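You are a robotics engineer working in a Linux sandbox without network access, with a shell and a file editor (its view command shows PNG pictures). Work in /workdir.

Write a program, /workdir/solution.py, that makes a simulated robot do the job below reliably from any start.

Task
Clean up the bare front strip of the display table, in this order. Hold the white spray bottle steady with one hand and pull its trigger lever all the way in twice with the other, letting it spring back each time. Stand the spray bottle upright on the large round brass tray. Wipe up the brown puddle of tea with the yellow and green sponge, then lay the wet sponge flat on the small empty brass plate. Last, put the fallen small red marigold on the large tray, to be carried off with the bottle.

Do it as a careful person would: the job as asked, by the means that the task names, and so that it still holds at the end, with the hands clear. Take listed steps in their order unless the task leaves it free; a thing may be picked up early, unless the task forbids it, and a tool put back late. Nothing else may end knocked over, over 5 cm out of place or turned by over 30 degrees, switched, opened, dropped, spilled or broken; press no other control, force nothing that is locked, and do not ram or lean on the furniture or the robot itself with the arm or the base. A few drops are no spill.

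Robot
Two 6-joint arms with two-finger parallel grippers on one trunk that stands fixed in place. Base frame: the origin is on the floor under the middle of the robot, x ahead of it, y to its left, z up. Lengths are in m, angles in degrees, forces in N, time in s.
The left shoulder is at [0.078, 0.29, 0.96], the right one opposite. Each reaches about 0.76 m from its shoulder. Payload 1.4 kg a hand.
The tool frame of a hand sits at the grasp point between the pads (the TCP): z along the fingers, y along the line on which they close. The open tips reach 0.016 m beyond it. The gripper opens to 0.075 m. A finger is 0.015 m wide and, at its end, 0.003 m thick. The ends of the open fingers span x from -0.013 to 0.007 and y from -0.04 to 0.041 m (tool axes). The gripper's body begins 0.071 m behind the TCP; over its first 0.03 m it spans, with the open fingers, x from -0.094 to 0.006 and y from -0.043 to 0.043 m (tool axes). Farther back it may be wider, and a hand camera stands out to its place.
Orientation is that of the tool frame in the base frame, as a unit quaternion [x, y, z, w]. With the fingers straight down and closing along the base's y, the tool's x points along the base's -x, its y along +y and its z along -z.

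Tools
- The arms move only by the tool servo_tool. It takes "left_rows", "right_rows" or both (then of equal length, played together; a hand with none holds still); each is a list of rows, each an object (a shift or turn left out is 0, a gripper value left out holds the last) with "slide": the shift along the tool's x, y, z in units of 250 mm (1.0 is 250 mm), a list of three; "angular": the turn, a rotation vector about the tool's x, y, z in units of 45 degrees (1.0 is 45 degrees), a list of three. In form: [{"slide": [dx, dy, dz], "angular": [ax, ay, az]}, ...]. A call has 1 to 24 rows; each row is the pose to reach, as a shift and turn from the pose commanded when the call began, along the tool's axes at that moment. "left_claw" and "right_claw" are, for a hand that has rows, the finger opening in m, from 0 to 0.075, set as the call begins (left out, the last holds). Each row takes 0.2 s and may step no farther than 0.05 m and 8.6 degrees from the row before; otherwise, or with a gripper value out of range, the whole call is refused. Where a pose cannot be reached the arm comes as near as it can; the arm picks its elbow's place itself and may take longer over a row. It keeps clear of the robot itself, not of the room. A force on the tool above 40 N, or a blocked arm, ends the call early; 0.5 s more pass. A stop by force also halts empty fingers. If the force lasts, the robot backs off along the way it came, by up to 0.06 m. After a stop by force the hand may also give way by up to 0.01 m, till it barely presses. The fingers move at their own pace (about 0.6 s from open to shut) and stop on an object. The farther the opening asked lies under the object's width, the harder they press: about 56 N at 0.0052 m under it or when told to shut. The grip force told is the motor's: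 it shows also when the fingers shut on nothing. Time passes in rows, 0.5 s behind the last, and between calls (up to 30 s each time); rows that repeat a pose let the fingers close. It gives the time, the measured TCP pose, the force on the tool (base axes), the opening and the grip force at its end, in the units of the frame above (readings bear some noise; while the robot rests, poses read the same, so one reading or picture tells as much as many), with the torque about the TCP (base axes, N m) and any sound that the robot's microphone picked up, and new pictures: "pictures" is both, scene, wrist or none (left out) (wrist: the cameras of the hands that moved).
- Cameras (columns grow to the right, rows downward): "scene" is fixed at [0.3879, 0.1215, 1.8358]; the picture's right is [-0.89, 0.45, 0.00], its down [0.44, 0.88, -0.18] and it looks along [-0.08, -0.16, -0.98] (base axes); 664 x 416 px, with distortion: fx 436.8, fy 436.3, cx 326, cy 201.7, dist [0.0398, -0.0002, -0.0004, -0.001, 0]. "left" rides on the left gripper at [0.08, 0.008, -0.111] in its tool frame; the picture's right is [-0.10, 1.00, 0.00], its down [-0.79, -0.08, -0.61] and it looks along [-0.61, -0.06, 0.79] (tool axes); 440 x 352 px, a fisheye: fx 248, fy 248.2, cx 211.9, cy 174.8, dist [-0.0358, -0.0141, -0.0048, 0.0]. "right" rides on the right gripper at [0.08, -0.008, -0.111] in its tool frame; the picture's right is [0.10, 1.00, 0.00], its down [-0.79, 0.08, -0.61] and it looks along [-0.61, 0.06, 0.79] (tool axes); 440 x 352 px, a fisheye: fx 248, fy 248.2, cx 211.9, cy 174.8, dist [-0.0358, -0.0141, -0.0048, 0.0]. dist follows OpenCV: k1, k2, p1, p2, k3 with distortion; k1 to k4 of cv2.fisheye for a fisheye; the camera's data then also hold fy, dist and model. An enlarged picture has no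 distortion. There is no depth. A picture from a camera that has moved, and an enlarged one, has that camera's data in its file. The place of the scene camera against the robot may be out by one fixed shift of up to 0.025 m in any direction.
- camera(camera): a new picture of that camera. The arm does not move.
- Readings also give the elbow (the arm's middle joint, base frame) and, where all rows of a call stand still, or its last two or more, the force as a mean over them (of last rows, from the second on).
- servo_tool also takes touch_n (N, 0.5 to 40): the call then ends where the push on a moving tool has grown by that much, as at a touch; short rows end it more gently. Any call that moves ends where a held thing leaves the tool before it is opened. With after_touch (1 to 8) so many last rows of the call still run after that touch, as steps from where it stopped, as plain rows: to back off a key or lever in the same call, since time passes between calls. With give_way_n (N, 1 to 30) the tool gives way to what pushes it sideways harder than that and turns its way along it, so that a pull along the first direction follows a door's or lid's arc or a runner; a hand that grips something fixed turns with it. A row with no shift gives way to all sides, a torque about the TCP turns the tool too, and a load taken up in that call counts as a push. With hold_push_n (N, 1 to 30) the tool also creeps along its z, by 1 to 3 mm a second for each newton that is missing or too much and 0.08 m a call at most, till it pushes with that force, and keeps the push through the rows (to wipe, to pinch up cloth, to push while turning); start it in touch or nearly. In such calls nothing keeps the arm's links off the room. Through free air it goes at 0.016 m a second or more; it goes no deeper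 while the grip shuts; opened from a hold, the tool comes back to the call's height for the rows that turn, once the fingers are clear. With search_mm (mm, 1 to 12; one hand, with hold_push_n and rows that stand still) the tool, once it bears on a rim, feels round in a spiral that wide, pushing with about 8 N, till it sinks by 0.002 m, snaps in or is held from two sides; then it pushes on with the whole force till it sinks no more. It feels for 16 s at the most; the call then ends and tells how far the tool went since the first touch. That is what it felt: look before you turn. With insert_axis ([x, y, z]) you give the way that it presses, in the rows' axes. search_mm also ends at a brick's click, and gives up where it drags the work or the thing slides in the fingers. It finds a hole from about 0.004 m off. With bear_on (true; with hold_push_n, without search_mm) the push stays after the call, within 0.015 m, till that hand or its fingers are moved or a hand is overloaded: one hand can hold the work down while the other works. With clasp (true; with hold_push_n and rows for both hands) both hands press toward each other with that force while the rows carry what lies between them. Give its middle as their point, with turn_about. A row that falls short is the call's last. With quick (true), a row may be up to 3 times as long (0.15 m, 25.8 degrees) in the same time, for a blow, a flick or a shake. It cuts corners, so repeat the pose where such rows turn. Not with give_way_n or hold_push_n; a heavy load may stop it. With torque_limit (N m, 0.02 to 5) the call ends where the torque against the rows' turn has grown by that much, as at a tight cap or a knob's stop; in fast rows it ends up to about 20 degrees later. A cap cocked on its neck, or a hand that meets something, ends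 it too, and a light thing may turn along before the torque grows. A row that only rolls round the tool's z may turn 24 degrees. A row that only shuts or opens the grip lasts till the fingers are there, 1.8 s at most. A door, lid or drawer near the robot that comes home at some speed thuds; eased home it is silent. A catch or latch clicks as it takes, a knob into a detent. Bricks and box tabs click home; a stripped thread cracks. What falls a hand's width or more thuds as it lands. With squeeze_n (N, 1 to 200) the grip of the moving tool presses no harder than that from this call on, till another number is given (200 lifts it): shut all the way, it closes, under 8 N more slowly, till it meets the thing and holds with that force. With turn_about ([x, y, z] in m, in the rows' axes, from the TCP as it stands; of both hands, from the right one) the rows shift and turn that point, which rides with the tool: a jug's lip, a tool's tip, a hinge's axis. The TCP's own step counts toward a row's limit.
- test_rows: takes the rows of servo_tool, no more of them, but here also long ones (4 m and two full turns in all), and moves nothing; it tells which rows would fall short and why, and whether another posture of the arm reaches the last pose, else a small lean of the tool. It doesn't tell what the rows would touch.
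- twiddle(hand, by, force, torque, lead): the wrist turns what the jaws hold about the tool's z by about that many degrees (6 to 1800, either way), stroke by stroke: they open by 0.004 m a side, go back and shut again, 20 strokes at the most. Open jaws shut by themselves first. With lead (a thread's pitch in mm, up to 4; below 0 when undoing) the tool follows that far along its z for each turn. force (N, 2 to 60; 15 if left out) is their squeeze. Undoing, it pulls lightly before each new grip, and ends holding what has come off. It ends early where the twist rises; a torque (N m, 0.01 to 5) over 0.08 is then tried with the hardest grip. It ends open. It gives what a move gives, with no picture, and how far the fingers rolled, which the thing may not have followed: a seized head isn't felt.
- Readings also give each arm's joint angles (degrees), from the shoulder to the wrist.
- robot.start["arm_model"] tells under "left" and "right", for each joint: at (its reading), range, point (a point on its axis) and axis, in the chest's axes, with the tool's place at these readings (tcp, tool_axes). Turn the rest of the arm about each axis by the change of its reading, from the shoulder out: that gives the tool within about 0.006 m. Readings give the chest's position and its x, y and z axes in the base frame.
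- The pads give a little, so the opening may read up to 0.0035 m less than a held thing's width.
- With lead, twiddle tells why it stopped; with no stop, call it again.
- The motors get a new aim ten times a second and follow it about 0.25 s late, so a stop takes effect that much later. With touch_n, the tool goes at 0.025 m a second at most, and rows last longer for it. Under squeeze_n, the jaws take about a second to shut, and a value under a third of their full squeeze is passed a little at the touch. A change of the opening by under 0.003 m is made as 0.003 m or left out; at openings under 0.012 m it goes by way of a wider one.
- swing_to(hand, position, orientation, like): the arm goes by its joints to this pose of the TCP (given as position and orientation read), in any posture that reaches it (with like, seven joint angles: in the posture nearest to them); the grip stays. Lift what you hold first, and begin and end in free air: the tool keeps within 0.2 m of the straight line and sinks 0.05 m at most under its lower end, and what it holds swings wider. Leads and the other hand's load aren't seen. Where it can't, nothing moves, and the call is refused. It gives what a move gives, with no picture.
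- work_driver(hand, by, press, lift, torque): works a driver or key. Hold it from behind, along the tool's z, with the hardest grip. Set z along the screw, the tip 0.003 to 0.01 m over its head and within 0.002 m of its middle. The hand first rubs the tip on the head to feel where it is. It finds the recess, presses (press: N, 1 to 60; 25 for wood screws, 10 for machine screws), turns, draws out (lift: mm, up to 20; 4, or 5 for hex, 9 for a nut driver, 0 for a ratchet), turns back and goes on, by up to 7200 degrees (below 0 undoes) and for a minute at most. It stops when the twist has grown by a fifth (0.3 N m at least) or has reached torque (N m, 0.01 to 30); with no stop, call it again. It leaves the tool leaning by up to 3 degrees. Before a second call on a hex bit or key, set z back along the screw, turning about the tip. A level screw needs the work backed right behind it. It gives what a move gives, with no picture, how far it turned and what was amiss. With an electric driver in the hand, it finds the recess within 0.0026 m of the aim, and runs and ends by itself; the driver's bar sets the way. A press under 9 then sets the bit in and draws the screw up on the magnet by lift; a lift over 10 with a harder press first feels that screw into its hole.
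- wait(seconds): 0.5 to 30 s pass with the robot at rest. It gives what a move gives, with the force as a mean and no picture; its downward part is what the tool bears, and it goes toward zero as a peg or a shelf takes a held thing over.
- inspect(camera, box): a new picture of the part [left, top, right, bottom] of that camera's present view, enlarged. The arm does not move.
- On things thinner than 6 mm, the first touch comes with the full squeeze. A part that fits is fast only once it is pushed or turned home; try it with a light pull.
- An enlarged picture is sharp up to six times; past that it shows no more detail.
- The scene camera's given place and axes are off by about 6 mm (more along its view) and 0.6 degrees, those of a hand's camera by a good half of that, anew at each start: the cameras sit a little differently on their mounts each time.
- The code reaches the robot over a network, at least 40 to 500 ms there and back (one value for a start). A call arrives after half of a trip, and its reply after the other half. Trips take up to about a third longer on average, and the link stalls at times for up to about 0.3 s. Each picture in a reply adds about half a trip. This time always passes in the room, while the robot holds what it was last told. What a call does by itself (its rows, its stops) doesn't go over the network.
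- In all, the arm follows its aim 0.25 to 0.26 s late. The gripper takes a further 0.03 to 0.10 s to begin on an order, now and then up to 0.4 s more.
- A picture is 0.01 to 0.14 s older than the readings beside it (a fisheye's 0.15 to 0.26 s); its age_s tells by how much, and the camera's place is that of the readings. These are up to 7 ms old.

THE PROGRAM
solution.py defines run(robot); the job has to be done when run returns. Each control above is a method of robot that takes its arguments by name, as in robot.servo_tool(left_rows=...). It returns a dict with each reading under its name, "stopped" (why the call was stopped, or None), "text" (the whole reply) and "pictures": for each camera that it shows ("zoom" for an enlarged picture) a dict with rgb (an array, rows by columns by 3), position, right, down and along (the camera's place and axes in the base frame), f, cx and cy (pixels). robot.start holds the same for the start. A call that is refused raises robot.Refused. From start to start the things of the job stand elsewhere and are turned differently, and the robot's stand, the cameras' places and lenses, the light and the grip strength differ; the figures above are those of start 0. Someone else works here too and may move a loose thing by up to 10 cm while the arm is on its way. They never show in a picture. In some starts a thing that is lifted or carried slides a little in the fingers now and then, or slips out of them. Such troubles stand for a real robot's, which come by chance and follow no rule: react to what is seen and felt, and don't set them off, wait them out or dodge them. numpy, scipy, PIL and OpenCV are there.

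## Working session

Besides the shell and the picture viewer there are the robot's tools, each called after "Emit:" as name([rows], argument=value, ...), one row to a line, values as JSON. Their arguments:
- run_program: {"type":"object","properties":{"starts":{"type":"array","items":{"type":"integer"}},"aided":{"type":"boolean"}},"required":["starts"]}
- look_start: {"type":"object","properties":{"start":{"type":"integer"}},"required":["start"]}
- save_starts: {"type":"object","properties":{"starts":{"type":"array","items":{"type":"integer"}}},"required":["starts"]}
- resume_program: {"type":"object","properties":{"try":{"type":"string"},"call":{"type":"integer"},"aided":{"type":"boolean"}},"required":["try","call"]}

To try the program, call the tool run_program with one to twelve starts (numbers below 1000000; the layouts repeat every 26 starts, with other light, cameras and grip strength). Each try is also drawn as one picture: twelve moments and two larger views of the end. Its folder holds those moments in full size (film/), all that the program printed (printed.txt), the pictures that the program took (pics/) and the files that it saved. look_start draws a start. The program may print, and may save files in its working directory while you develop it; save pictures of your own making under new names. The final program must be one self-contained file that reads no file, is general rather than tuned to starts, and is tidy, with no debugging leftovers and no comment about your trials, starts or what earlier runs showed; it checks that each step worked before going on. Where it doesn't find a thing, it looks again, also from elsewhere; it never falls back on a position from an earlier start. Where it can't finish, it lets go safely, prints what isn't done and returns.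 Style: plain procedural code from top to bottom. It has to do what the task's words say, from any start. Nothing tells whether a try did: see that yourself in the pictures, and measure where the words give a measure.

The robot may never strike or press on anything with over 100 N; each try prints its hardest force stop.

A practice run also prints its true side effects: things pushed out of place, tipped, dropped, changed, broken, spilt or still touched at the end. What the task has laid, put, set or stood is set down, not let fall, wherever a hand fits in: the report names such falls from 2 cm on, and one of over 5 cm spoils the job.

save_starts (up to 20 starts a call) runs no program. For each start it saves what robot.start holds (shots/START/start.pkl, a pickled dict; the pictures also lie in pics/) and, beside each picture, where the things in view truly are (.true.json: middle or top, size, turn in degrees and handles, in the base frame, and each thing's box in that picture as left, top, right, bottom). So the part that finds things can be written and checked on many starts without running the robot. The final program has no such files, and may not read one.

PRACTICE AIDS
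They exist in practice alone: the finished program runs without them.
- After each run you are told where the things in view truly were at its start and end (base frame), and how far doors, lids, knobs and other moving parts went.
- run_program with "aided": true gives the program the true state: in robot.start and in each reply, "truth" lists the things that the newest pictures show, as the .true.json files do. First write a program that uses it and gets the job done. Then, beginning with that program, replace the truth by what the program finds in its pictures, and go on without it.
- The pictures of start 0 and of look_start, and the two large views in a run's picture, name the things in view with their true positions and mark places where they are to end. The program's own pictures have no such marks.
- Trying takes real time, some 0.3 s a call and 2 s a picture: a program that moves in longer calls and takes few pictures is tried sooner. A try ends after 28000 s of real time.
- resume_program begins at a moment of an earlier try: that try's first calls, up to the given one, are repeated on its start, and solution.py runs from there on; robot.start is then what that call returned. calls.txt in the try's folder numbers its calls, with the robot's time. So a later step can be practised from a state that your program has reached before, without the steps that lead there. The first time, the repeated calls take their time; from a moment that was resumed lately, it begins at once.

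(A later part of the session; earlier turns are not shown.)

```bash
cd /workdir && cat dev/p1_motion.py
```

```text
"""Clean up the front strip of the display table: spray bottle, tea, sponge, marigold.

The fixed camera finds each thing, a hand's camera homes in on it, and the fixed camera checks the outcome."""
import re
from itertools import product

import cv2
import numpy as np
from scipy import ndimage
from scipy.spatial.transform import Rotation

UP = np.array([0.0, 0.0, 1.0])
SIDE = {"left": 1.0, "right": -1.0}
JOINTS = [0, 1, 3, 4, 5, 6]
CAMERA = np.array([0.08, 0.0, -0.111])
CHEST_EDGE = np.array([0.21, 0.0, 0.885])
EASY_REACH = 19
STIFFNESS = np.array([80.0, 80.0, 80.0, 10.0, 10.0, 10.0])
ORANGE, WHITE, LABEL = (255, 0, 0), (0, 255, 0), (0, 0, 255)
TABLE = 0.75
STRIP = 0.30
MARBLE_TINTS, GREY_TINTS, WHITE_TINTS = (0.12, 0.10), (0.04, 0.02), (0.04, 0.03)
COLLAR = 0.219
BOTTLE_WEIGHT = 8.0
DISH_FLOOR = 0.0045
SPONGE = (0.09, 0.06, 0.032)
MARIGOLD_GAP = 0.056
TRAY, PLATE = (0.115, 0.02), (0.072, 0.016)

now = {}  # the latest readings
aim = {}  # each hand's commanded place and axes
room = {}  # what has been found and done so far
shift = {}  # each hand's offset from the fixed camera
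mount = {}  # each hand camera's offset from its given place
balance = {}  # each camera's colour gains


def heading(azimuth):
    return np.array([np.cos(np.radians(azimuth)), np.sin(np.radians(azimuth)), 0.0])


def azimuth_of(vector):
    return np.degrees(np.arctan2(vector[1], vector[0]))


def wrap(angle, period=360.0):
    return (angle + period / 2) % period - period / 2


def turn(degrees):
    """Rotation matrix of a rotation vector given in degrees."""
    return cv2.Rodrigues(np.radians(np.asarray(degrees, float)))[0]


def turn_of(matrix):
    return Rotation.from_matrix(matrix).as_rotvec(degrees=True)


def attitude(azimuth, pitch, roll=0.0):
    """Tool axes with the fingers pointing to `azimuth`, `pitch` below level, closing sideways."""
    along = heading(azimuth) * np.cos(np.radians(pitch)) - UP * np.sin(np.radians(pitch))
    across = heading(azimuth + 90)
    return turn(roll * heading(azimuth)) @ np.column_stack([np.cross(across, along), across, along])


def tool(hand):
    return np.array(now[hand + "_position"]), Rotation.from_quat(now[hand + "_orientation"]).as_matrix()


def joints(hand):
    return np.array(now[hand + "_joint angles"])[JOINTS]


def gap(hand):
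    return now[hand + "_finger_gap"]


def forward(hand, angles):
    """Tool place and axes, and each joint's point and axis, at these joint angles."""
    model = now["arm_model"][hand]
    axes, origin = np.eye(3), np.array(now["chest position"], float)
    points, hinges = [], []
    for angle, index in zip(angles, JOINTS):
        point, hinge = np.array(model["point"][index]), np.array(model["axis"][index])
        points.append(axes @ point + origin)
        hinges.append(axes @ hinge)
        step = turn(hinge * (angle - model["at"][index]))
        origin = origin + axes @ (point - step @ point)
        axes = axes @ step
    return axes @ model["tcp"] + origin, axes @ np.array(model["tool_axes"]).T, np.array(points), np.array(hinges)


def shoulder(hand):
    return np.array(now["arm_model"][hand]["point"][0]) * [1, 1, 0]


def outward(hand, place):
    return azimuth_of(np.asarray(place) - shoulder(hand))


def inverse(hand, place, axes):
    """Joint angles for a pose, and the degrees left to the nearest joint limit (below 0: out of reach)."""
    low, high = np.array(now["arm_model"][hand]["range"])[JOINTS].T
    angles = np.array([-SIDE[hand] * outward(hand, place - 0.15 * axes[:, 2]), 30, 80, 20, 90, 0.0])
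    for _ in range(40):
        at, at_axes, points, hinges = forward(hand, angles)
        error = np.r_[place - at, 0.2 * np.radians(turn_of(axes @ at_axes.T))]
        if np.linalg.norm(error) < 3e-4:
            straight_elbow = (angles[2] - 25) / 2
            return angles, min((angles - low).min(), (high - angles).min(), straight_elbow)
        jacobian = np.vstack([np.cross(hinges, at - points).T, 0.2 * hinges.T])
        step = np.degrees(jacobian.T @ np.linalg.solve(jacobian @ jacobian.T + 1e-4 * np.eye(6), error))
        angles = np.clip(angles + step * min(1, 25 / np.abs(step).max()), low, high)
    return angles, -5 - 500 * np.linalg.norm(error)


def leeway(hand, place, axes):
    """Degrees left to a joint limit, or millimetres between the hand's camera and the chest if that is less."""
    ahead, _, above = place + axes @ CAMERA - CHEST_EDGE
    return min(inverse(hand, place, axes)[1], 1000 * max(ahead, above))


def braced(hand, place, axes, load):
    """The pose to command so that the soft joints come to (place, axes) with `load` newtons hanging there."""
    angles = inverse(hand, place, axes)[0]
    at, at_axes, points, hinges = forward(hand, angles)
    lifted = forward(hand, angles + np.degrees(np.cross(hinges, at - points) @ (load * UP) / STIFFNESS))
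    return place + lifted[0] - at, lifted[1] @ at_axes.T @ axes


def line(start, end, step, angle):
    way, twist = end[0] - start[0], turn_of(start[1].T @ end[1])
    count = int(max(1, np.ceil(np.linalg.norm(way) / step), np.ceil(np.linalg.norm(twist) / angle)))
    return [(start[0] + way * part, start[1] @ turn(twist * part)) for part in np.arange(1, count + 1) / count]


def command(robot, hand, waypoints, step=0.02, angle=6.0, claw=None, **options):
    """Lead the commanded pose straight through (place, axes) waypoints. True unless the robot stopped on the way."""
    poses = []
    for start, end in zip([aim[hand], *waypoints], waypoints):
        poses += line(start, end, step, angle)
    if claw is not None:
        options[hand + "_claw"] = claw
    while poses:
        origin, frame = aim[hand]
        options[hand + "_rows"] = [{"slide": (frame.T @ (place - origin) / 0.25).tolist(),
                                    "angular": (turn_of(frame.T @ axes) / 45).tolist()} for place, axes in poses[:24]]
        now.update({"heard": None, **robot.servo_tool(**options)})
        if now["stopped"]:
            aim[hand] = tool(hand)
            return False
        short = re.search(r"out of reach.*?row (\d+)", now["text"])
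        played = int(short[1]) if short else len(poses[:24])
        aim[hand], poses = poses[played - 1], poses[played:]
        if short and not poses:
            aim[hand] = tool(hand)
    return True


def move(robot, hand, place, axes=None, **options):
    """Move by what lies between the measured pose and the goal, so that a steady sag is carried along."""
    at, at_axes = tool(hand)
    goal_axes = aim[hand][1] if axes is None else axes @ at_axes.T @ aim[hand][1]
    return command(robot, hand, [(aim[hand][0] + place - at, goal_axes)], **options)


def settle(robot, hand, place, axes, within=0.002, tries=4, step=0.015, **options):
    """Move, then correct what joint friction and the load have left over; ease off where something is in the way."""
    if leeway(hand, place, axes) < -10:
        return False
    for _ in range(tries):
        if not move(robot, hand, place, axes, step=step, **options):
            return False
        if np.linalg.norm(tool(hand)[0] - place) < within:
            break
        if np.linalg.norm(tool(hand)[0] - aim[hand][0]) > 0.025:
            command(robot, hand, [((aim[hand][0] + 2 * tool(hand)[0]) / 3, aim[hand][1])])
            break
    return not now["stopped"] and np.linalg.norm(tool(hand)[0] - place) < 0.02


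def grip(robot, hand, opening, rows=5, **options):
    return command(robot, hand, [aim[hand]] * rows, claw=opening, **options)


def sweep(robot, hand, waypoints, **options):
    """Move through joint-space waypoints."""
    aim[hand], angles = tool(hand), joints(hand)
    poses = [forward(hand, angles)[:2]]
    for target in waypoints:
        fine = [forward(hand, angles + (target - angles) * part)[:2] for part in np.linspace(0, 1, 121)]
        for before, pose in zip(fine, fine[1:]):
            if np.linalg.norm(pose[0] - poses[-1][0]) > 0.04 or np.linalg.norm(turn_of(poses[-1][1].T @ pose[1])) > 8:
                poses.append(before)
        poses.append(fine[-1])
        angles = target
    return command(robot, hand, poses[1:], 0.042, 8.2, **options)


def folded(hand, azimuth):
    """Joint angles with the hand drawn in and high, clear of all that stands on the table."""
    return inverse(hand, shoulder(hand) + 0.21 * heading(azimuth) + 1.07 * UP, attitude(azimuth, 60))[0]


def fold_to(robot, hand, azimuth, beyond=(), **options):
    facing = -SIDE[hand] * joints(hand)[0]
    return sweep(robot, hand, [folded(hand, facing), folded(hand, azimuth), *beyond], **options)


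def park(robot, hand):
    return fold_to(robot, hand, 65 * SIDE[hand])


def reach(robot, hand, place, axes, rise, **options):
    """Draw the arm in, swing it round and come down to the pose from `rise` above it."""
    angles = inverse(hand, place, axes)[0]
    above = inverse(hand, place + rise * UP, axes)[0]
    return fold_to(robot, hand, -SIDE[hand] * angles[0], [above, angles], **options)
```

```bash
cd /workdir && cat dev/p2_vision.py
```

```text
def project(view, points):
    points = np.asarray(points, float) - view["position"]
    x, y, z = points @ view["right"], points @ view["down"], points @ view["along"]
    if view.get("model") == "fisheye":
        radius = np.maximum(np.hypot(x, y), 1e-9)
        angle = np.arctan2(radius, z)
        scale = angle * np.polyval([*view["dist"][::-1], 1], np.minimum(angle, 1.25) ** 2) / radius
    else:
        z = np.maximum(z, 1e-3)
        k1, k2 = view.get("dist", (0, 0))[:2]
        scale = np.polyval([k2, k1, 1], (x * x + y * y) / (z * z)) / z
    return np.stack([view["f"] * x * scale + view["cx"], view.get("fy", view["f"]) * y * scale + view["cy"]], -1)


def scale_at(view, point):
    """Pixels to a metre at that point."""
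    return np.linalg.norm(project(view, point + 0.001 * view["right"]) - project(view, point)) * 1000


def ramp(value, zero, one):
    return np.clip((value - zero) / (one - zero), 0, 1).astype(np.float32)


def tints(rgb, blur=0.7):
    """Log ratios red to green and green to blue, which shading hardly changes, and the brightness."""
    rgb = cv2.GaussianBlur(rgb.astype(np.float32), (0, 0), blur)
    logs = np.log(rgb + 8)
    return logs[..., 0] - logs[..., 1], logs[..., 1] - logs[..., 2], rgb.max(-1)


def amplified(view, gains):
    return dict(view, rgb=np.uint8(np.minimum(view["rgb"] * gains, 255)))


def mount_error(view, place, axes, opening):
    """How far a hand's camera sits off its given place, in tool axes, from where it sees the fingertips."""
    tips = np.array([place + axes @ [0.006, side * (opening / 2 + 0.002), 0.0145] for side in (-1, 1)])
    seen = []
    for column, row in project(view, tips).astype(int):
        window = cv2.resize(view["rgb"][row - 25:row + 45, column - 35:column + 35], None, fx=3, fy=3,
                            interpolation=cv2.INTER_CUBIC)
        warm, _, bright = tints(window, 1.5)
        finger = bright[-30:] < np.percentile(bright[-30:], 15)
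        grey = ((bright < 0.55 * bright[-30:][finger].mean() + 0.45 * np.percentile(bright[:60], 60))
                & (warm > np.median(warm[-30:][finger]) - 0.18))
        labels = ndimage.label(ndimage.binary_opening(grey, np.ones((4, 4))))[0]
        rows, columns = np.nonzero(labels == max(1, np.bincount(labels[-1], labels[-1] > 0).argmax()))
        if len(rows) < 600 or rows.min() == 0 or (rows < rows.min() + 24).sum() > 600:
            return None
        seen.append([column - 35 + (columns[rows < rows.min() + 9].mean() - 1) / 3, row - 25 + (rows.min() - 1) / 3])
    slopes = np.array([(project(view, tips - 0.001 * axis) - project(view, tips)).ravel() * 1000 for axis in axes.T])
    error = np.linalg.lstsq(slopes.T, (seen - project(view, tips)).ravel(), rcond=None)[0]
    return error if np.linalg.norm(error) < 0.016 else None


def ring(radius_x, radius_y, height, squareness=2.0, count=24):
    angles = np.linspace(0, 2 * np.pi, count, endpoint=False)
    x, y = np.cos(angles), np.sin(angles)
    norm = (np.abs(x) ** squareness + np.abs(y) ** squareness) ** (1 / squareness)
    return np.column_stack([radius_x * x / norm, radius_y * y / norm, np.full(count, height)])


def drum(radius, low, high):
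    return np.vstack([ring(radius, radius, low), ring(radius, radius, high)])


def slab(outline, width):
    return np.array([[x, side * width / 2, z] for x, z in outline for side in (-1, 1)])


def render(view, parts, place, axes):
    """Picture of convex parts at a pose, painted in their order."""
    canvas = np.zeros(view["rgb"].shape, np.uint8)
    for points, paint in parts:
        pixels = np.clip(project(view, points @ axes.T + place), -3000, 3000)
        cv2.fillConvexPoly(canvas, cv2.convexHull(np.int32(pixels * 16)), paint, cv2.LINE_AA, 4)
    return canvas.astype(np.float32) / 255


def render_bottle(view, place, axes, pulled=0.0):
    """The bottle, its origin in the middle of the collar and its x towards the nozzle."""
    ahead, _, above = axes.T @ (view["position"] - place)
    body = [(np.vstack([ring(0.053, 0.029, -COLLAR, 2.6), ring(0.053, 0.029, -0.122, 2.6)]), LABEL),
            (np.vstack([ring(0.053, 0.029, -0.122, 2.6), ring(0.046, 0.027, -0.103, 2.5),
                        ring(0.015, 0.014, -0.040)]), WHITE)]
    neck = [(drum(0.0144, -0.040, -0.0094), WHITE)]
    collar = [(drum(0.017, -0.0094, 0.0094), ORANGE), (drum(0.011, 0.0094, 0.022), ORANGE)]
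    tail = [(slab([(-0.019, 0.020), (-0.019, 0.051), (-0.031, 0.043), (-0.040, 0.012), (-0.035, 0.009)], 0.024), WHITE)]
    head = [(slab([(-0.019, 0.020), (0.0456, 0.029), (0.0456, 0.051), (-0.019, 0.051)], 0.024), WHITE)]
    nozzle = [(slab([(0.0456, 0.0335), (0.0597, 0.0335), (0.0597, 0.0473), (0.0456, 0.0473)], 0.0156), ORANGE)]
    pivot = np.array([0.0365, 0, 0.029])
    lever = [((slab(outline, 0.0134) - pivot) @ turn([0, pulled, 0]).T + pivot, ORANGE)
             for outline in ([(0.0346, 0.028), (0.0416, 0.028), (0.0489, 0.002), (0.0421, 0.002)],
                             [(0.0489, 0.002), (0.0421, 0.002), (0.0405, -0.019), (0.0453, -0.019)])]
    column = neck + collar if above > -0.0094 else collar + neck
    middle = tail + column + lever if ahead > -0.019 else lever + column + tail
    top = head + nozzle if ahead > 0.0456 else nozzle + head
    return render(view, body + middle + top if above > 0.022 + 0.14 * ahead else body + top + middle, place, axes)


def fingers_seen(view):
    """Where the camera's own fingers hide the view, 0 to 1."""
    if "hand" not in view:
        return np.zeros(view["rgb"].shape[:2], np.float32)
    place, axes, opening = view["hand"]
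    blade = np.array([[0.008, -0.001, 0.017], [-0.003, -0.001, 0.017], [0.008, 0.004, 0.017], [-0.065, -0.001, -0.05],
                      [0.011, -0.001, -0.055], [0.011, 0.03, -0.055], [-0.06, 0.03, -0.055]]) + [0, opening / 2, 0]
    return render(view, [(blade, WHITE), (blade * [1, -1, 1], WHITE)], place, axes)[..., 1]


def fit_shape(draw, evidence, weight, guess, steps, spreads, blurs):
    """Least-squares fit of the drawing `draw(values)` to the evidence, from coarse to fine.

    `spreads` says how far each value is expected to lie from its guess; `blurs` are in pixels."""
    values, steps, spreads = np.array(guess, float), np.array(steps, float), np.array(spreads, float)
    for blur in blurs:
        for _ in range(4):
            def misfit(at):
                return cv2.GaussianBlur((draw(at) - evidence) * weight, (0, 0), blur).ravel()
            residual = misfit(values)
            slopes = np.array([(misfit(values + step) - misfit(values - step)) / 2 for step in np.diag(steps)])
            normal = slopes @ slopes.T
            noise = 1.0 * blur
            prior = noise * (steps / spreads) ** 2
            change = np.linalg.solve(normal + np.diag(prior), -slopes @ residual - prior * (values - guess) / steps)
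            values += steps * change * min(1, 8 / max(np.abs(change).max(), 1e-9))
            if np.abs(change).max() < 0.15:
                break
    return values


def bottle_colours(rgb):
    """How surely each pixel is the bottle's orange, and its white. Where red clips, orange looks paler and yellower."""
    red, green, blue = cv2.split(cv2.GaussianBlur(rgb.astype(np.float32), (0, 0), 0.8))
    hue, clipped = (green - blue) / np.maximum(red - blue, 1), ramp(red, 240, 252)
    orange = (ramp((red - blue) / (red + 8) + 0.18 * clipped, 0.33, 0.47) * ramp(hue, 0.2, 0.3)
              * ramp(hue - 0.09 * clipped, 0.62, 0.52) * ramp(red, 60, 90))
    warm, yellow, bright = tints(rgb)
    return orange, ramp(warm + yellow, 0.21, 0.11) * ramp(np.hypot(warm, yellow), 0.24, 0.16) * ramp(bright, 90, 130)


def coloured(rgb):
    """How surely each pixel is not the bottle's white; dark ones tell nothing."""
    return (1 - bottle_colours(rgb)[1]) * ramp(tints(rgb)[2], 110, 140)


def crop(view, points, margin, longest=200):
    """The part of a view round some points, shrunk if it is large."""
    pixels = project(view, points)
    left, top = np.maximum(pixels.min(0) - margin, 0).astype(int)
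    right, bottom = np.maximum(pixels.max(0) + margin, 0).astype(int)
    rgb = view["rgb"][top:bottom, left:right]
    if min(rgb.shape[:2]) < 12:
        return None
    factor = min(1.0, longest / max(rgb.shape))
    return dict(view, rgb=cv2.resize(rgb, None, fx=factor, fy=factor, interpolation=cv2.INTER_AREA),
                f=view["f"] * factor, fy=view.get("fy", view["f"]) * factor,
                cx=(view["cx"] - left + 0.5) * factor - 0.5, cy=(view["cy"] - top + 0.5) * factor - 0.5)


def slide_template(pairs):
    """Best total match of (evidence, template) pairs of one size, and the pixel shift that gives it."""
    rows, columns = pairs[0][0].shape
    size = (2 * rows, 2 * columns)
    score = np.fft.irfft2(sum(np.fft.rfft2(evidence, size) * np.conj(np.fft.rfft2(template, size))
                              for evidence, template in pairs), size)
    row, column = np.unravel_index(score.argmax(), size)
    return score.max(), np.array([wrap(column, size[1]), wrap(row, size[0])])


def halo(mask, width):
    size = 2 * max(1, int(width)) + 1
    return cv2.dilate(mask, np.ones((size, size))) - mask


def bottle_match(view, place, axes, pulled=0.0):
    """Overlap of the model's orange with the picture's, and the white share of its white, each 0 to 1."""
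    orange, white = bottle_colours(view["rgb"])
    drawn = render_bottle(view, place, axes, pulled) * (1 - fingers_seen(view))[..., None]
    shown = (drawn[..., 0] * orange).sum()
    spilt = (halo(drawn[..., 0], 0.003 * scale_at(view, place)) * orange * (1 - drawn[..., 2])).sum()
    return shown / (drawn[..., 0].sum() + spilt + 1), (drawn[..., 1] * white).sum() / (drawn[..., 1].sum() + 1)


def white_top(view, place, yaw):
    """Where the bottle's white head and neck show, 0 to 1."""
    top = render(view, [(drum(0.06, -0.05, 0.06), WHITE)], place, np.eye(3))
    return (render_bottle(view, place, turn(UP * yaw)) * top)[..., 1]


def whitened(view, place, yaw):
    """The view without the warm cast that the light round about gives the bottle's white."""
    warm, yellow, bright = tints(view["rgb"])
    white = white_top(view, place, yaw) * (1 - fingers_seen(view)) > 0.99
    white &= (bright > 110) & (bright < 250)
    if white.sum() < 50:
        return view
    cast = np.clip(np.subtract([np.median(warm[white]), np.median(yellow[white])], WHITE_TINTS), 0, 0.15)
    return amplified(view, np.exp([0, cast[0], cast.sum()]))


def fit_bottle(view, place, yaw, spreads, pulled=0.0):
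    """Refine the collar's place, the bottle's axes and the lever's angle from a near guess.

    The orange parts lead; the white ones only have to keep off what is coloured, since white and grey lie all round."""
    top = slab([(-0.04, -0.04), (-0.04, 0.051), (0.0597, -0.018), (0.0597, 0.051)], 0.034)
    view = crop(view, top @ turn(UP * yaw).T + place, 0.014 * scale_at(view, place))
    if view is None:
        return None
    sharp = scale_at(view, place) * 0.001

    def pose(values):
        return values[:3], turn([*values[4:6], 0]) @ turn(UP * values[3]), values[6]

    def draw(values):
        at, axes, angle = pose(values)
        return render_bottle(view, at, axes, angle)[..., :2]

    orange, white = bottle_colours(view["rgb"])
    label = render_bottle(view, place, turn(UP * yaw))[..., 2]
    shown = (1 - label - halo(label, 4 * sharp)) * (1 - fingers_seen(view))
    weight = np.dstack([shown * (1 - 0.25 * orange), shown * 0.7 * coloured(view["rgb"])])
    values = fit_shape(draw, np.dstack([orange, white]), weight, [*place, yaw, 0, 0, pulled],
                       [0.001, 0.001, 0.001, 2, 2, 2, 2], spreads, np.maximum(0.8, sharp * np.array([3, 1.5, 0.7])))
    at, axes, angle = pose(values)
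    return dict(place=at, yaw=values[3], lean=np.r_[values[4:6], 0], pulled=angle, match=bottle_match(view, at, axes, angle))


def slide_bottle(view, guesses):
    """Each (place, yaw) guess slid across the view to where its top fits best; the best of them first."""
    small = crop(view, guesses[0][0][None], 1000, 240)
    orange, plain = bottle_colours(small["rgb"])[0], 1 - coloured(small["rgb"])
    found = []
    for place, yaw in guesses:
        drawn, white = render_bottle(small, place, turn(UP * yaw))[..., 0], white_top(small, place, yaw)
        parts = drawn / (drawn.sum() + 1)
        rim = halo(parts, 0.004 * scale_at(small, place))
        score, (across, down) = slide_template([(orange, parts - 0.4 * rim), (plain, 0.35 * white / (white.sum() + 1))])
        depth = (place - view["position"]) @ view["along"]
        found.append((score, place + (across * view["right"] + down * view["down"]) * depth / small["f"], yaw))
    return [entry[1:] for entry in sorted(found, key=lambda entry: -entry[0])]


def bottle_from_hand(view, place, yaw):
    """The bottle as a hand's camera sees it, searched for round where it is expected."""
    guesses = [(view["position"] + (place - view["position"]) * factor, yaw) for factor in (0.87, 0.93, 1.0, 1.07, 1.15)]
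    guess = slide_bottle(view, guesses)[0]
    return fit_bottle(whitened(view, *guess), *guess, [0.02, 0.02, 0.02, 3, 3, 3, 0.05])


def flatten(view, corner, size, height, cell):
    """The view as seen from straight above on a level plane: rows run along x, columns along y."""
    x, y = np.meshgrid(*[corner[k] + cell * np.arange(int(size[k] / cell)) for k in (0, 1)], indexing="ij")
    pixels = project(view, np.dstack([x, y, np.full_like(x, height)])).astype(np.float32)
    return cv2.remap(view["rgb"], pixels[..., 0], pixels[..., 1], cv2.INTER_LINEAR), x, y


def patch(inside, cell, half):
    """Template from a test on offsets along x and y."""
    offsets = cell * np.arange(-int(half / cell), int(half / cell) + 1)
    return np.float32(inside(*np.meshgrid(offsets, offsets, indexing="ij")))


def mean_over(evidence, template):
    return cv2.filter2D(evidence, -1, template / template.sum(), borderType=cv2.BORDER_CONSTANT)


def find_cloth(view, cast):
    """A place on the edge at which the cloth begins, for a camera with this colour cast."""
    rgb, x, _ = flatten(view, (0.25, -0.5), (0.65, 1.0), TABLE, 0.004)
    warm, yellow, bright = tints(rgb * np.exp([-cast[0], 0, cast[1]]), 1.5)
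    shown = bright > 0
    cloth = (shown & (warm - yellow < -0.15) & (warm < -0.05)).sum(1) / np.maximum(shown.sum(1), 60)
    return dict(place=np.array([x[np.argmax(cloth > 0.35), 0], 0, TABLE])) if cloth.max() > 0.35 else None


def strip_map(view, height, cell=0.002):
    return flatten(view, (room["cloth"] - STRIP - 0.04, -0.7), (STRIP + 0.18, 1.4), height, cell)


def bare_tints(view):
    """The tints and the brightness of the bare top in this view."""
    warm, yellow, bright = tints(flatten(view, (room["cloth"] - 0.24, -0.7), (0.21, 1.4), TABLE, 0.004)[0], 1.0)
    bare = bright >= 0.75 * np.percentile(bright[bright >= min(60, bright.max())], 75)
    return np.median(warm[bare]), np.median(yellow[bare]), np.median(bright[bare])


def colour_cast(view, camera):
    """The tints that a camera adds to the robot's grey: to its own hand's fingers, or else to the two wrists."""
    if camera in SIDE:
        parts = fingers_seen(dict(view, hand=(*tool(camera), gap(camera))))
    else:
        wrist = [(drum(0.025, -0.17, -0.09) - [0.03, 0, 0], WHITE)]
        parts = sum(render(view, wrist, *tool(hand))[..., 1] for hand in SIDE)
    warm, yellow, bright = tints(view["rgb"], 1.5)
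    grey = (parts > 0.99) & (bright > 45) & (bright < 170)
    return np.median([warm[grey], yellow[grey]], 1) - GREY_TINTS if grey.sum() > 100 else np.zeros(2)


def colour_gains(view, cast):
    """Gains for red, green and blue that undo a camera's cast, which the bare top tells more exactly.

    An overexposed top looks paler than it is and would lose its white by a gain under 1."""
    *top, bright = bare_tints(view)
    if bright > 245:
        cast = np.maximum(cast, 0)
    elif np.abs(np.subtract(top, MARBLE_TINTS) - cast).max() < 0.1:
        cast = np.subtract(top, MARBLE_TINTS)
    gains = np.exp([-cast[0], 0, cast[1]])
    return gains * min(1 / gains.min(), max(1, 245 / bright) / gains[0])


def bottle_from_above(view):
    """Places and yaws at which a white head with an orange nozzle shows, the likeliest first."""
    rgb, x, y = strip_map(view, TABLE + COLLAR + 0.049)
    orange, white = bottle_colours(rgb)
    scores = []
    yaws = np.arange(0, 360, 10)
    for yaw in yaws:
        def box(back, front, side):
            def inside(dx, dy):
                ahead = dx * heading(yaw)[0] + dy * heading(yaw)[1]
                return (ahead > back) & (ahead < front) & (np.abs(dy * heading(yaw)[0] - dx * heading(yaw)[1]) < side)
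            return patch(inside, 0.002, 0.075)
        scores.append(mean_over(white, box(-0.03, 0.043, 0.011)) * mean_over(orange, box(0.047, 0.057, 0.007)))
    best, which = np.max(scores, 0), np.argmax(scores, 0)
    peaks = np.argwhere((best == ndimage.maximum_filter(best, 9)) & (best > 0.1))
    found = []
    for row, column in sorted(peaks, key=lambda cell: -best[tuple(cell)])[:12]:
        place, yaw = np.array([x[row, column], y[row, column], TABLE + COLLAR]), yaws[which[row, column]]
        near = crop(view, place[None], 0.2 * scale_at(view, place), 400)
        found.append((np.prod(bottle_match(near, place, turn(UP * yaw))) + 0.3 * best[row, column], place, yaw))
    return [entry[1:] for entry in sorted(found, key=lambda entry: -entry[0])]


def standing_bottle(view, near):
    """The bottle in an enlarged view round `near`, at any yaw; only a clear match is believed to lean."""
    guesses = bottle_from_above(view)[:3]
    for place, yaw in slide_bottle(view, [(near, yaw) for yaw in range(0, 360, 15)])[:3]:
        sight = place - view["position"]
        guesses.append((place + sight * (near[2] - place[2]) / sight[2], yaw))
    for lean, needed in ((5, 0.78), (view_lean(view), 0.58)):
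        fits = [fit_bottle(view, *guess, [0.01, 0.01, view_slack(view), 15, lean, lean, 0.01]) for guess in guesses]
        fits = [fit for fit in fits
                if fit and fit["match"][0] > needed and fit["match"][1] > 0.65 and np.linalg.norm(fit["lean"]) < 15]
        if fits:
            return max(fits, key=lambda fit: np.prod(fit["match"]))
    return None


def sponge_green(rgb):
    warm, yellow, _ = tints(rgb)
    return ramp(warm, -0.07, -0.2) * ramp(yellow, 0.08, 0.17)


def marigold_red(rgb):
    warm, yellow, _ = tints(rgb)
    return ramp(warm, 0.42, 0.66) * ramp(warm - 1.5 * yellow, -0.02, 0.14)


def glare(rgb):
    return ramp(rgb.min(-1).astype(float), 230, 245)


def brass(rgb, bare):
    """How surely each pixel is brass, and how much it tells: the grey arm and white things tell nothing."""
    warm, yellow, _ = tints(rgb)
    metal = ramp(yellow - bare[1] - 0.5 * np.minimum(warm - bare[0], 0), 0.06, 0.16)
    metal *= ramp(warm, -0.25, -0.1) * ramp(warm, 0.6, 0.45)
    colourless = ramp(warm - bare[0], -0.05, -0.09) * ramp(warm - bare[0], -0.35, -0.25)
    return metal, np.maximum(metal, 1 - colourless)


def sponge_pad(low=-0.006, high=0.0):
    """The green pad, or with other heights any layer of the sponge; origin in the middle of its top."""
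    corners = [np.array([x * (SPONGE[0] / 2 - 0.007), y * (SPONGE[1] / 2 - 0.007), 0]) for x in (-1, 1) for y in (-1, 1)]
    return np.vstack([drum(0.007, low, high) + corner for corner in corners])


def dish_shape(radius, depth):
    return np.vstack([ring(radius, radius, 0, count=60), ring(radius - 0.012, radius - 0.012, -depth, count=60)])


def marigold_shape():
    return np.vstack([ring(radius, radius, height)
                      for radius, height in ((0.008, -0.011), (0.0155, -0.004), (0.0155, 0.003), (0.009, 0.011))])


def fit_solid(view, points, colours, place, yaw, spreads, blurs=(6, 3, 1)):
    """Refine the place, yaw and lean of a convex thing of one colour; `colours` gives evidence and weight."""
    view = crop(view, points @ turn(UP * yaw).T + place, 0.03 * scale_at(view, place))
    if view is None:
        return None
    evidence, weight = colours(view)
    weight = weight * (1 - fingers_seen(view)) * (ndimage.maximum_filter(view["rgb"].max(-1), 3) > 12)

    def pose(values):
        return values[:3], turn([*values[4:], 0]) @ turn(UP * values[3])

    def draw(values):
        return render(view, [(points, WHITE)], *pose(values))[..., 1]

    sharp = 0.001 * scale_at(view, place)
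    values = fit_shape(draw, evidence, weight, [*place, yaw, 0, 0], [0.001, 0.001, 0.001, 2, 2, 2], spreads,
                       np.maximum(0.8, sharp * np.array(blurs)))
    drawn = draw(values)
    spilt = (halo(drawn, 4 * sharp) * evidence * weight).sum()
    match = (drawn * evidence * weight).sum() / ((drawn * weight).sum() + spilt + 1)
    return dict(place=values[:3], yaw=values[3], lean=np.r_[values[4:], 0], match=match)


def peak(view, score, x, y, height):
    """The best place on a map, its score and its layer; only round the view's "near" if it has one."""
    if "near" in view:
        score = score * (np.hypot(x - view["near"][0], y - view["near"][1]) < 0.07)
    best = np.unravel_index(score.argmax(), score.shape)
    return np.array([x[best[-2:]], y[best[-2:]], height]), score[best], best[0]


def find_sponge(view):
    rgb, x, y = strip_map(view, TABLE + SPONGE[2], 0.003)
    green = sponge_green(rgb)
    yaws, scores = np.arange(0, 180, 10), []
    for yaw in yaws:
        def box(margin):
            return patch(lambda dx, dy: (np.abs(dx * heading(yaw)[0] + dy * heading(yaw)[1]) < SPONGE[0] / 2 + margin)
                         & (np.abs(dy * heading(yaw)[0] - dx * heading(yaw)[1]) < SPONGE[1] / 2 + margin), 0.003, 0.08)
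        scores.append(mean_over(green, box(0)) - mean_over(green, box(0.016) - box(0.003)))
    place, score, which = peak(view, np.array(scores) - 0.25 * (x > room["cloth"] + 0.01), x, y, TABLE + SPONGE[2])
    if score < 0.45:
        return None
    found = fit_solid(view, sponge_pad(), lambda part: (sponge_green(part["rgb"]), 1.0), place, yaws[which],
                      [0.02, 0.02, view_slack(view), 30, *[view_lean(view)] * 2])
    return found if found and found["match"] > 0.7 else None


def find_marigold(view):
    rgb, x, y = strip_map(view, TABLE + 0.014)
    red = marigold_red(rgb)
    score = (mean_over(red, patch(lambda dx, dy: np.hypot(dx, dy) < 0.015, 0.002, 0.016))
             - 1.5 * mean_over(red, patch(lambda dx, dy: np.abs(np.hypot(dx, dy) - 0.029) < 0.005, 0.002, 0.035)))
    place, score, _ = peak(view, score - 0.3 * (x > room["cloth"] + 0.01), x, y, TABLE + 0.012)
    if score < 0.35:
        return None
    found = fit_solid(view, marigold_shape(), lambda part: (marigold_red(part["rgb"]), 1.0), place, 0,
                      [0.02, 0.02, view_slack(view), 0.01, 0.01, 0.01], (3, 1))
    return found if found and found["match"] > (0.6 if "hand" in view else 0.33) else None


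def find_dish(view, dish):
    radius, depth = dish
    bare = bare_tints(view)
    rgb, x, y = strip_map(view, TABLE + depth, 0.003)
    metal, weight = brass(rgb, bare)

    def band(evidence, inner, outer):
        return mean_over(evidence, patch(lambda dx, dy: (np.hypot(dx, dy) >= inner) & (np.hypot(dx, dy) < outer),
                                         0.003, outer))
    votes = (2 * metal - 1) * weight * (rgb.max(-1) > 0) * (1 - glare(rgb))
    score = (band(votes, radius - 0.014, radius - 0.002) + 0.3 * band(votes, 0, radius - 0.014)
             - 1.5 * band(metal, radius + 0.005, radius + 0.017) - 0.5 * band(metal, radius + 0.017, radius + 0.04))
    place, score, _ = peak(view, score - 0.8 * (x > room["cloth"] + 0.01), x, y, TABLE + depth)
    if score < 0.25:
        return None

    def rim(part):
        metal, weight = brass(part["rgb"], bare)
        floor, within = (render(part, [(ring(size, size, 0), WHITE)], place, np.eye(3))[..., 1]
                         for size in (radius - 0.025, radius - 0.005))
        return metal, weight * (1 - floor) * (1 - within * glare(part["rgb"]))
    found = fit_solid(view, dish_shape(radius, depth), rim, place, 0,
                      [0.02, 0.02, view_slack(view), 0.01, *[view_lean(view)] * 2])
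    return found if found and found["match"] > 0.55 else None


def without(view, *solids):
    """The view with the camera's own fingers and some convex solids blacked out."""
    hidden = fingers_seen(view) + render(view, [(solid, WHITE) for solid in solids], 0, np.eye(3))[..., 1]
    return dict(view, rgb=view["rgb"] * (hidden == 0)[..., None])


def find_tray(view):
    return find_dish(view, TRAY)


def find_plate(view):
    return find_dish(without(view, pillar(room["tray"]["place"], TRAY[0], TRAY[1])), PLATE)


def view_slack(view):
    """How far the height of a thing on the table may seem off in this view."""
    return 0.015 if "hand" in view else 1e-4


def view_lean(view):
    return 3.0 if "hand" in view else 0.01


def pillar(place, radius, height):
    """A round solid that stands on the table."""
    return drum(radius, TABLE, TABLE + height) + place * [1, 1, 0]


def tea_map(view, level):
    """Where the strip is browner than its bare top by `level`, in square millimetres, and the place of each of them.

    Where red clips, only a clear yellow counts."""
    rgb, x, y = flatten(view, (room["cloth"] - STRIP + 0.006, -0.7), (STRIP - 0.026, 1.4), TABLE, 0.001)
    warm, yellow, bright = tints(rgb, 1.2)
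    brown, bare = yellow - 0.75 * warm, bare_tints(view)
    shown = (ndimage.minimum_filter(rgb.max(-1), 9) > 0) & (bright > 0.42 * bare[2])
    tea = shown & (bright < 250)
    if tea.any():
        tea &= brown > min(np.median(brown[tea]), bare[1] - 0.75 * bare[0] + 0.03) + level
    tea |= shown & (bright >= 250) & (brown > 0.1) & (yellow > max(bare[1], MARBLE_TINTS[1]) + 0.09)
    return ndimage.binary_opening(tea, np.ones((3, 3))), np.dstack([x, y, np.full_like(x, TABLE)])


def find_puddle(view):
    """The densest patch of tea, with the parts of it that glare cuts off."""
    tea, places = tea_map(view, 0.07)
    density = ndimage.gaussian_filter(np.float32(tea), 25)
    labels = ndimage.label(density > 0.15 * density.max())[0]
    points = places[tea & (labels == labels.flat[density.argmax()])]
    return dict(place=(points.min(0) + points.max(0)) / 2, points=points) if len(points) > 400 else None
```

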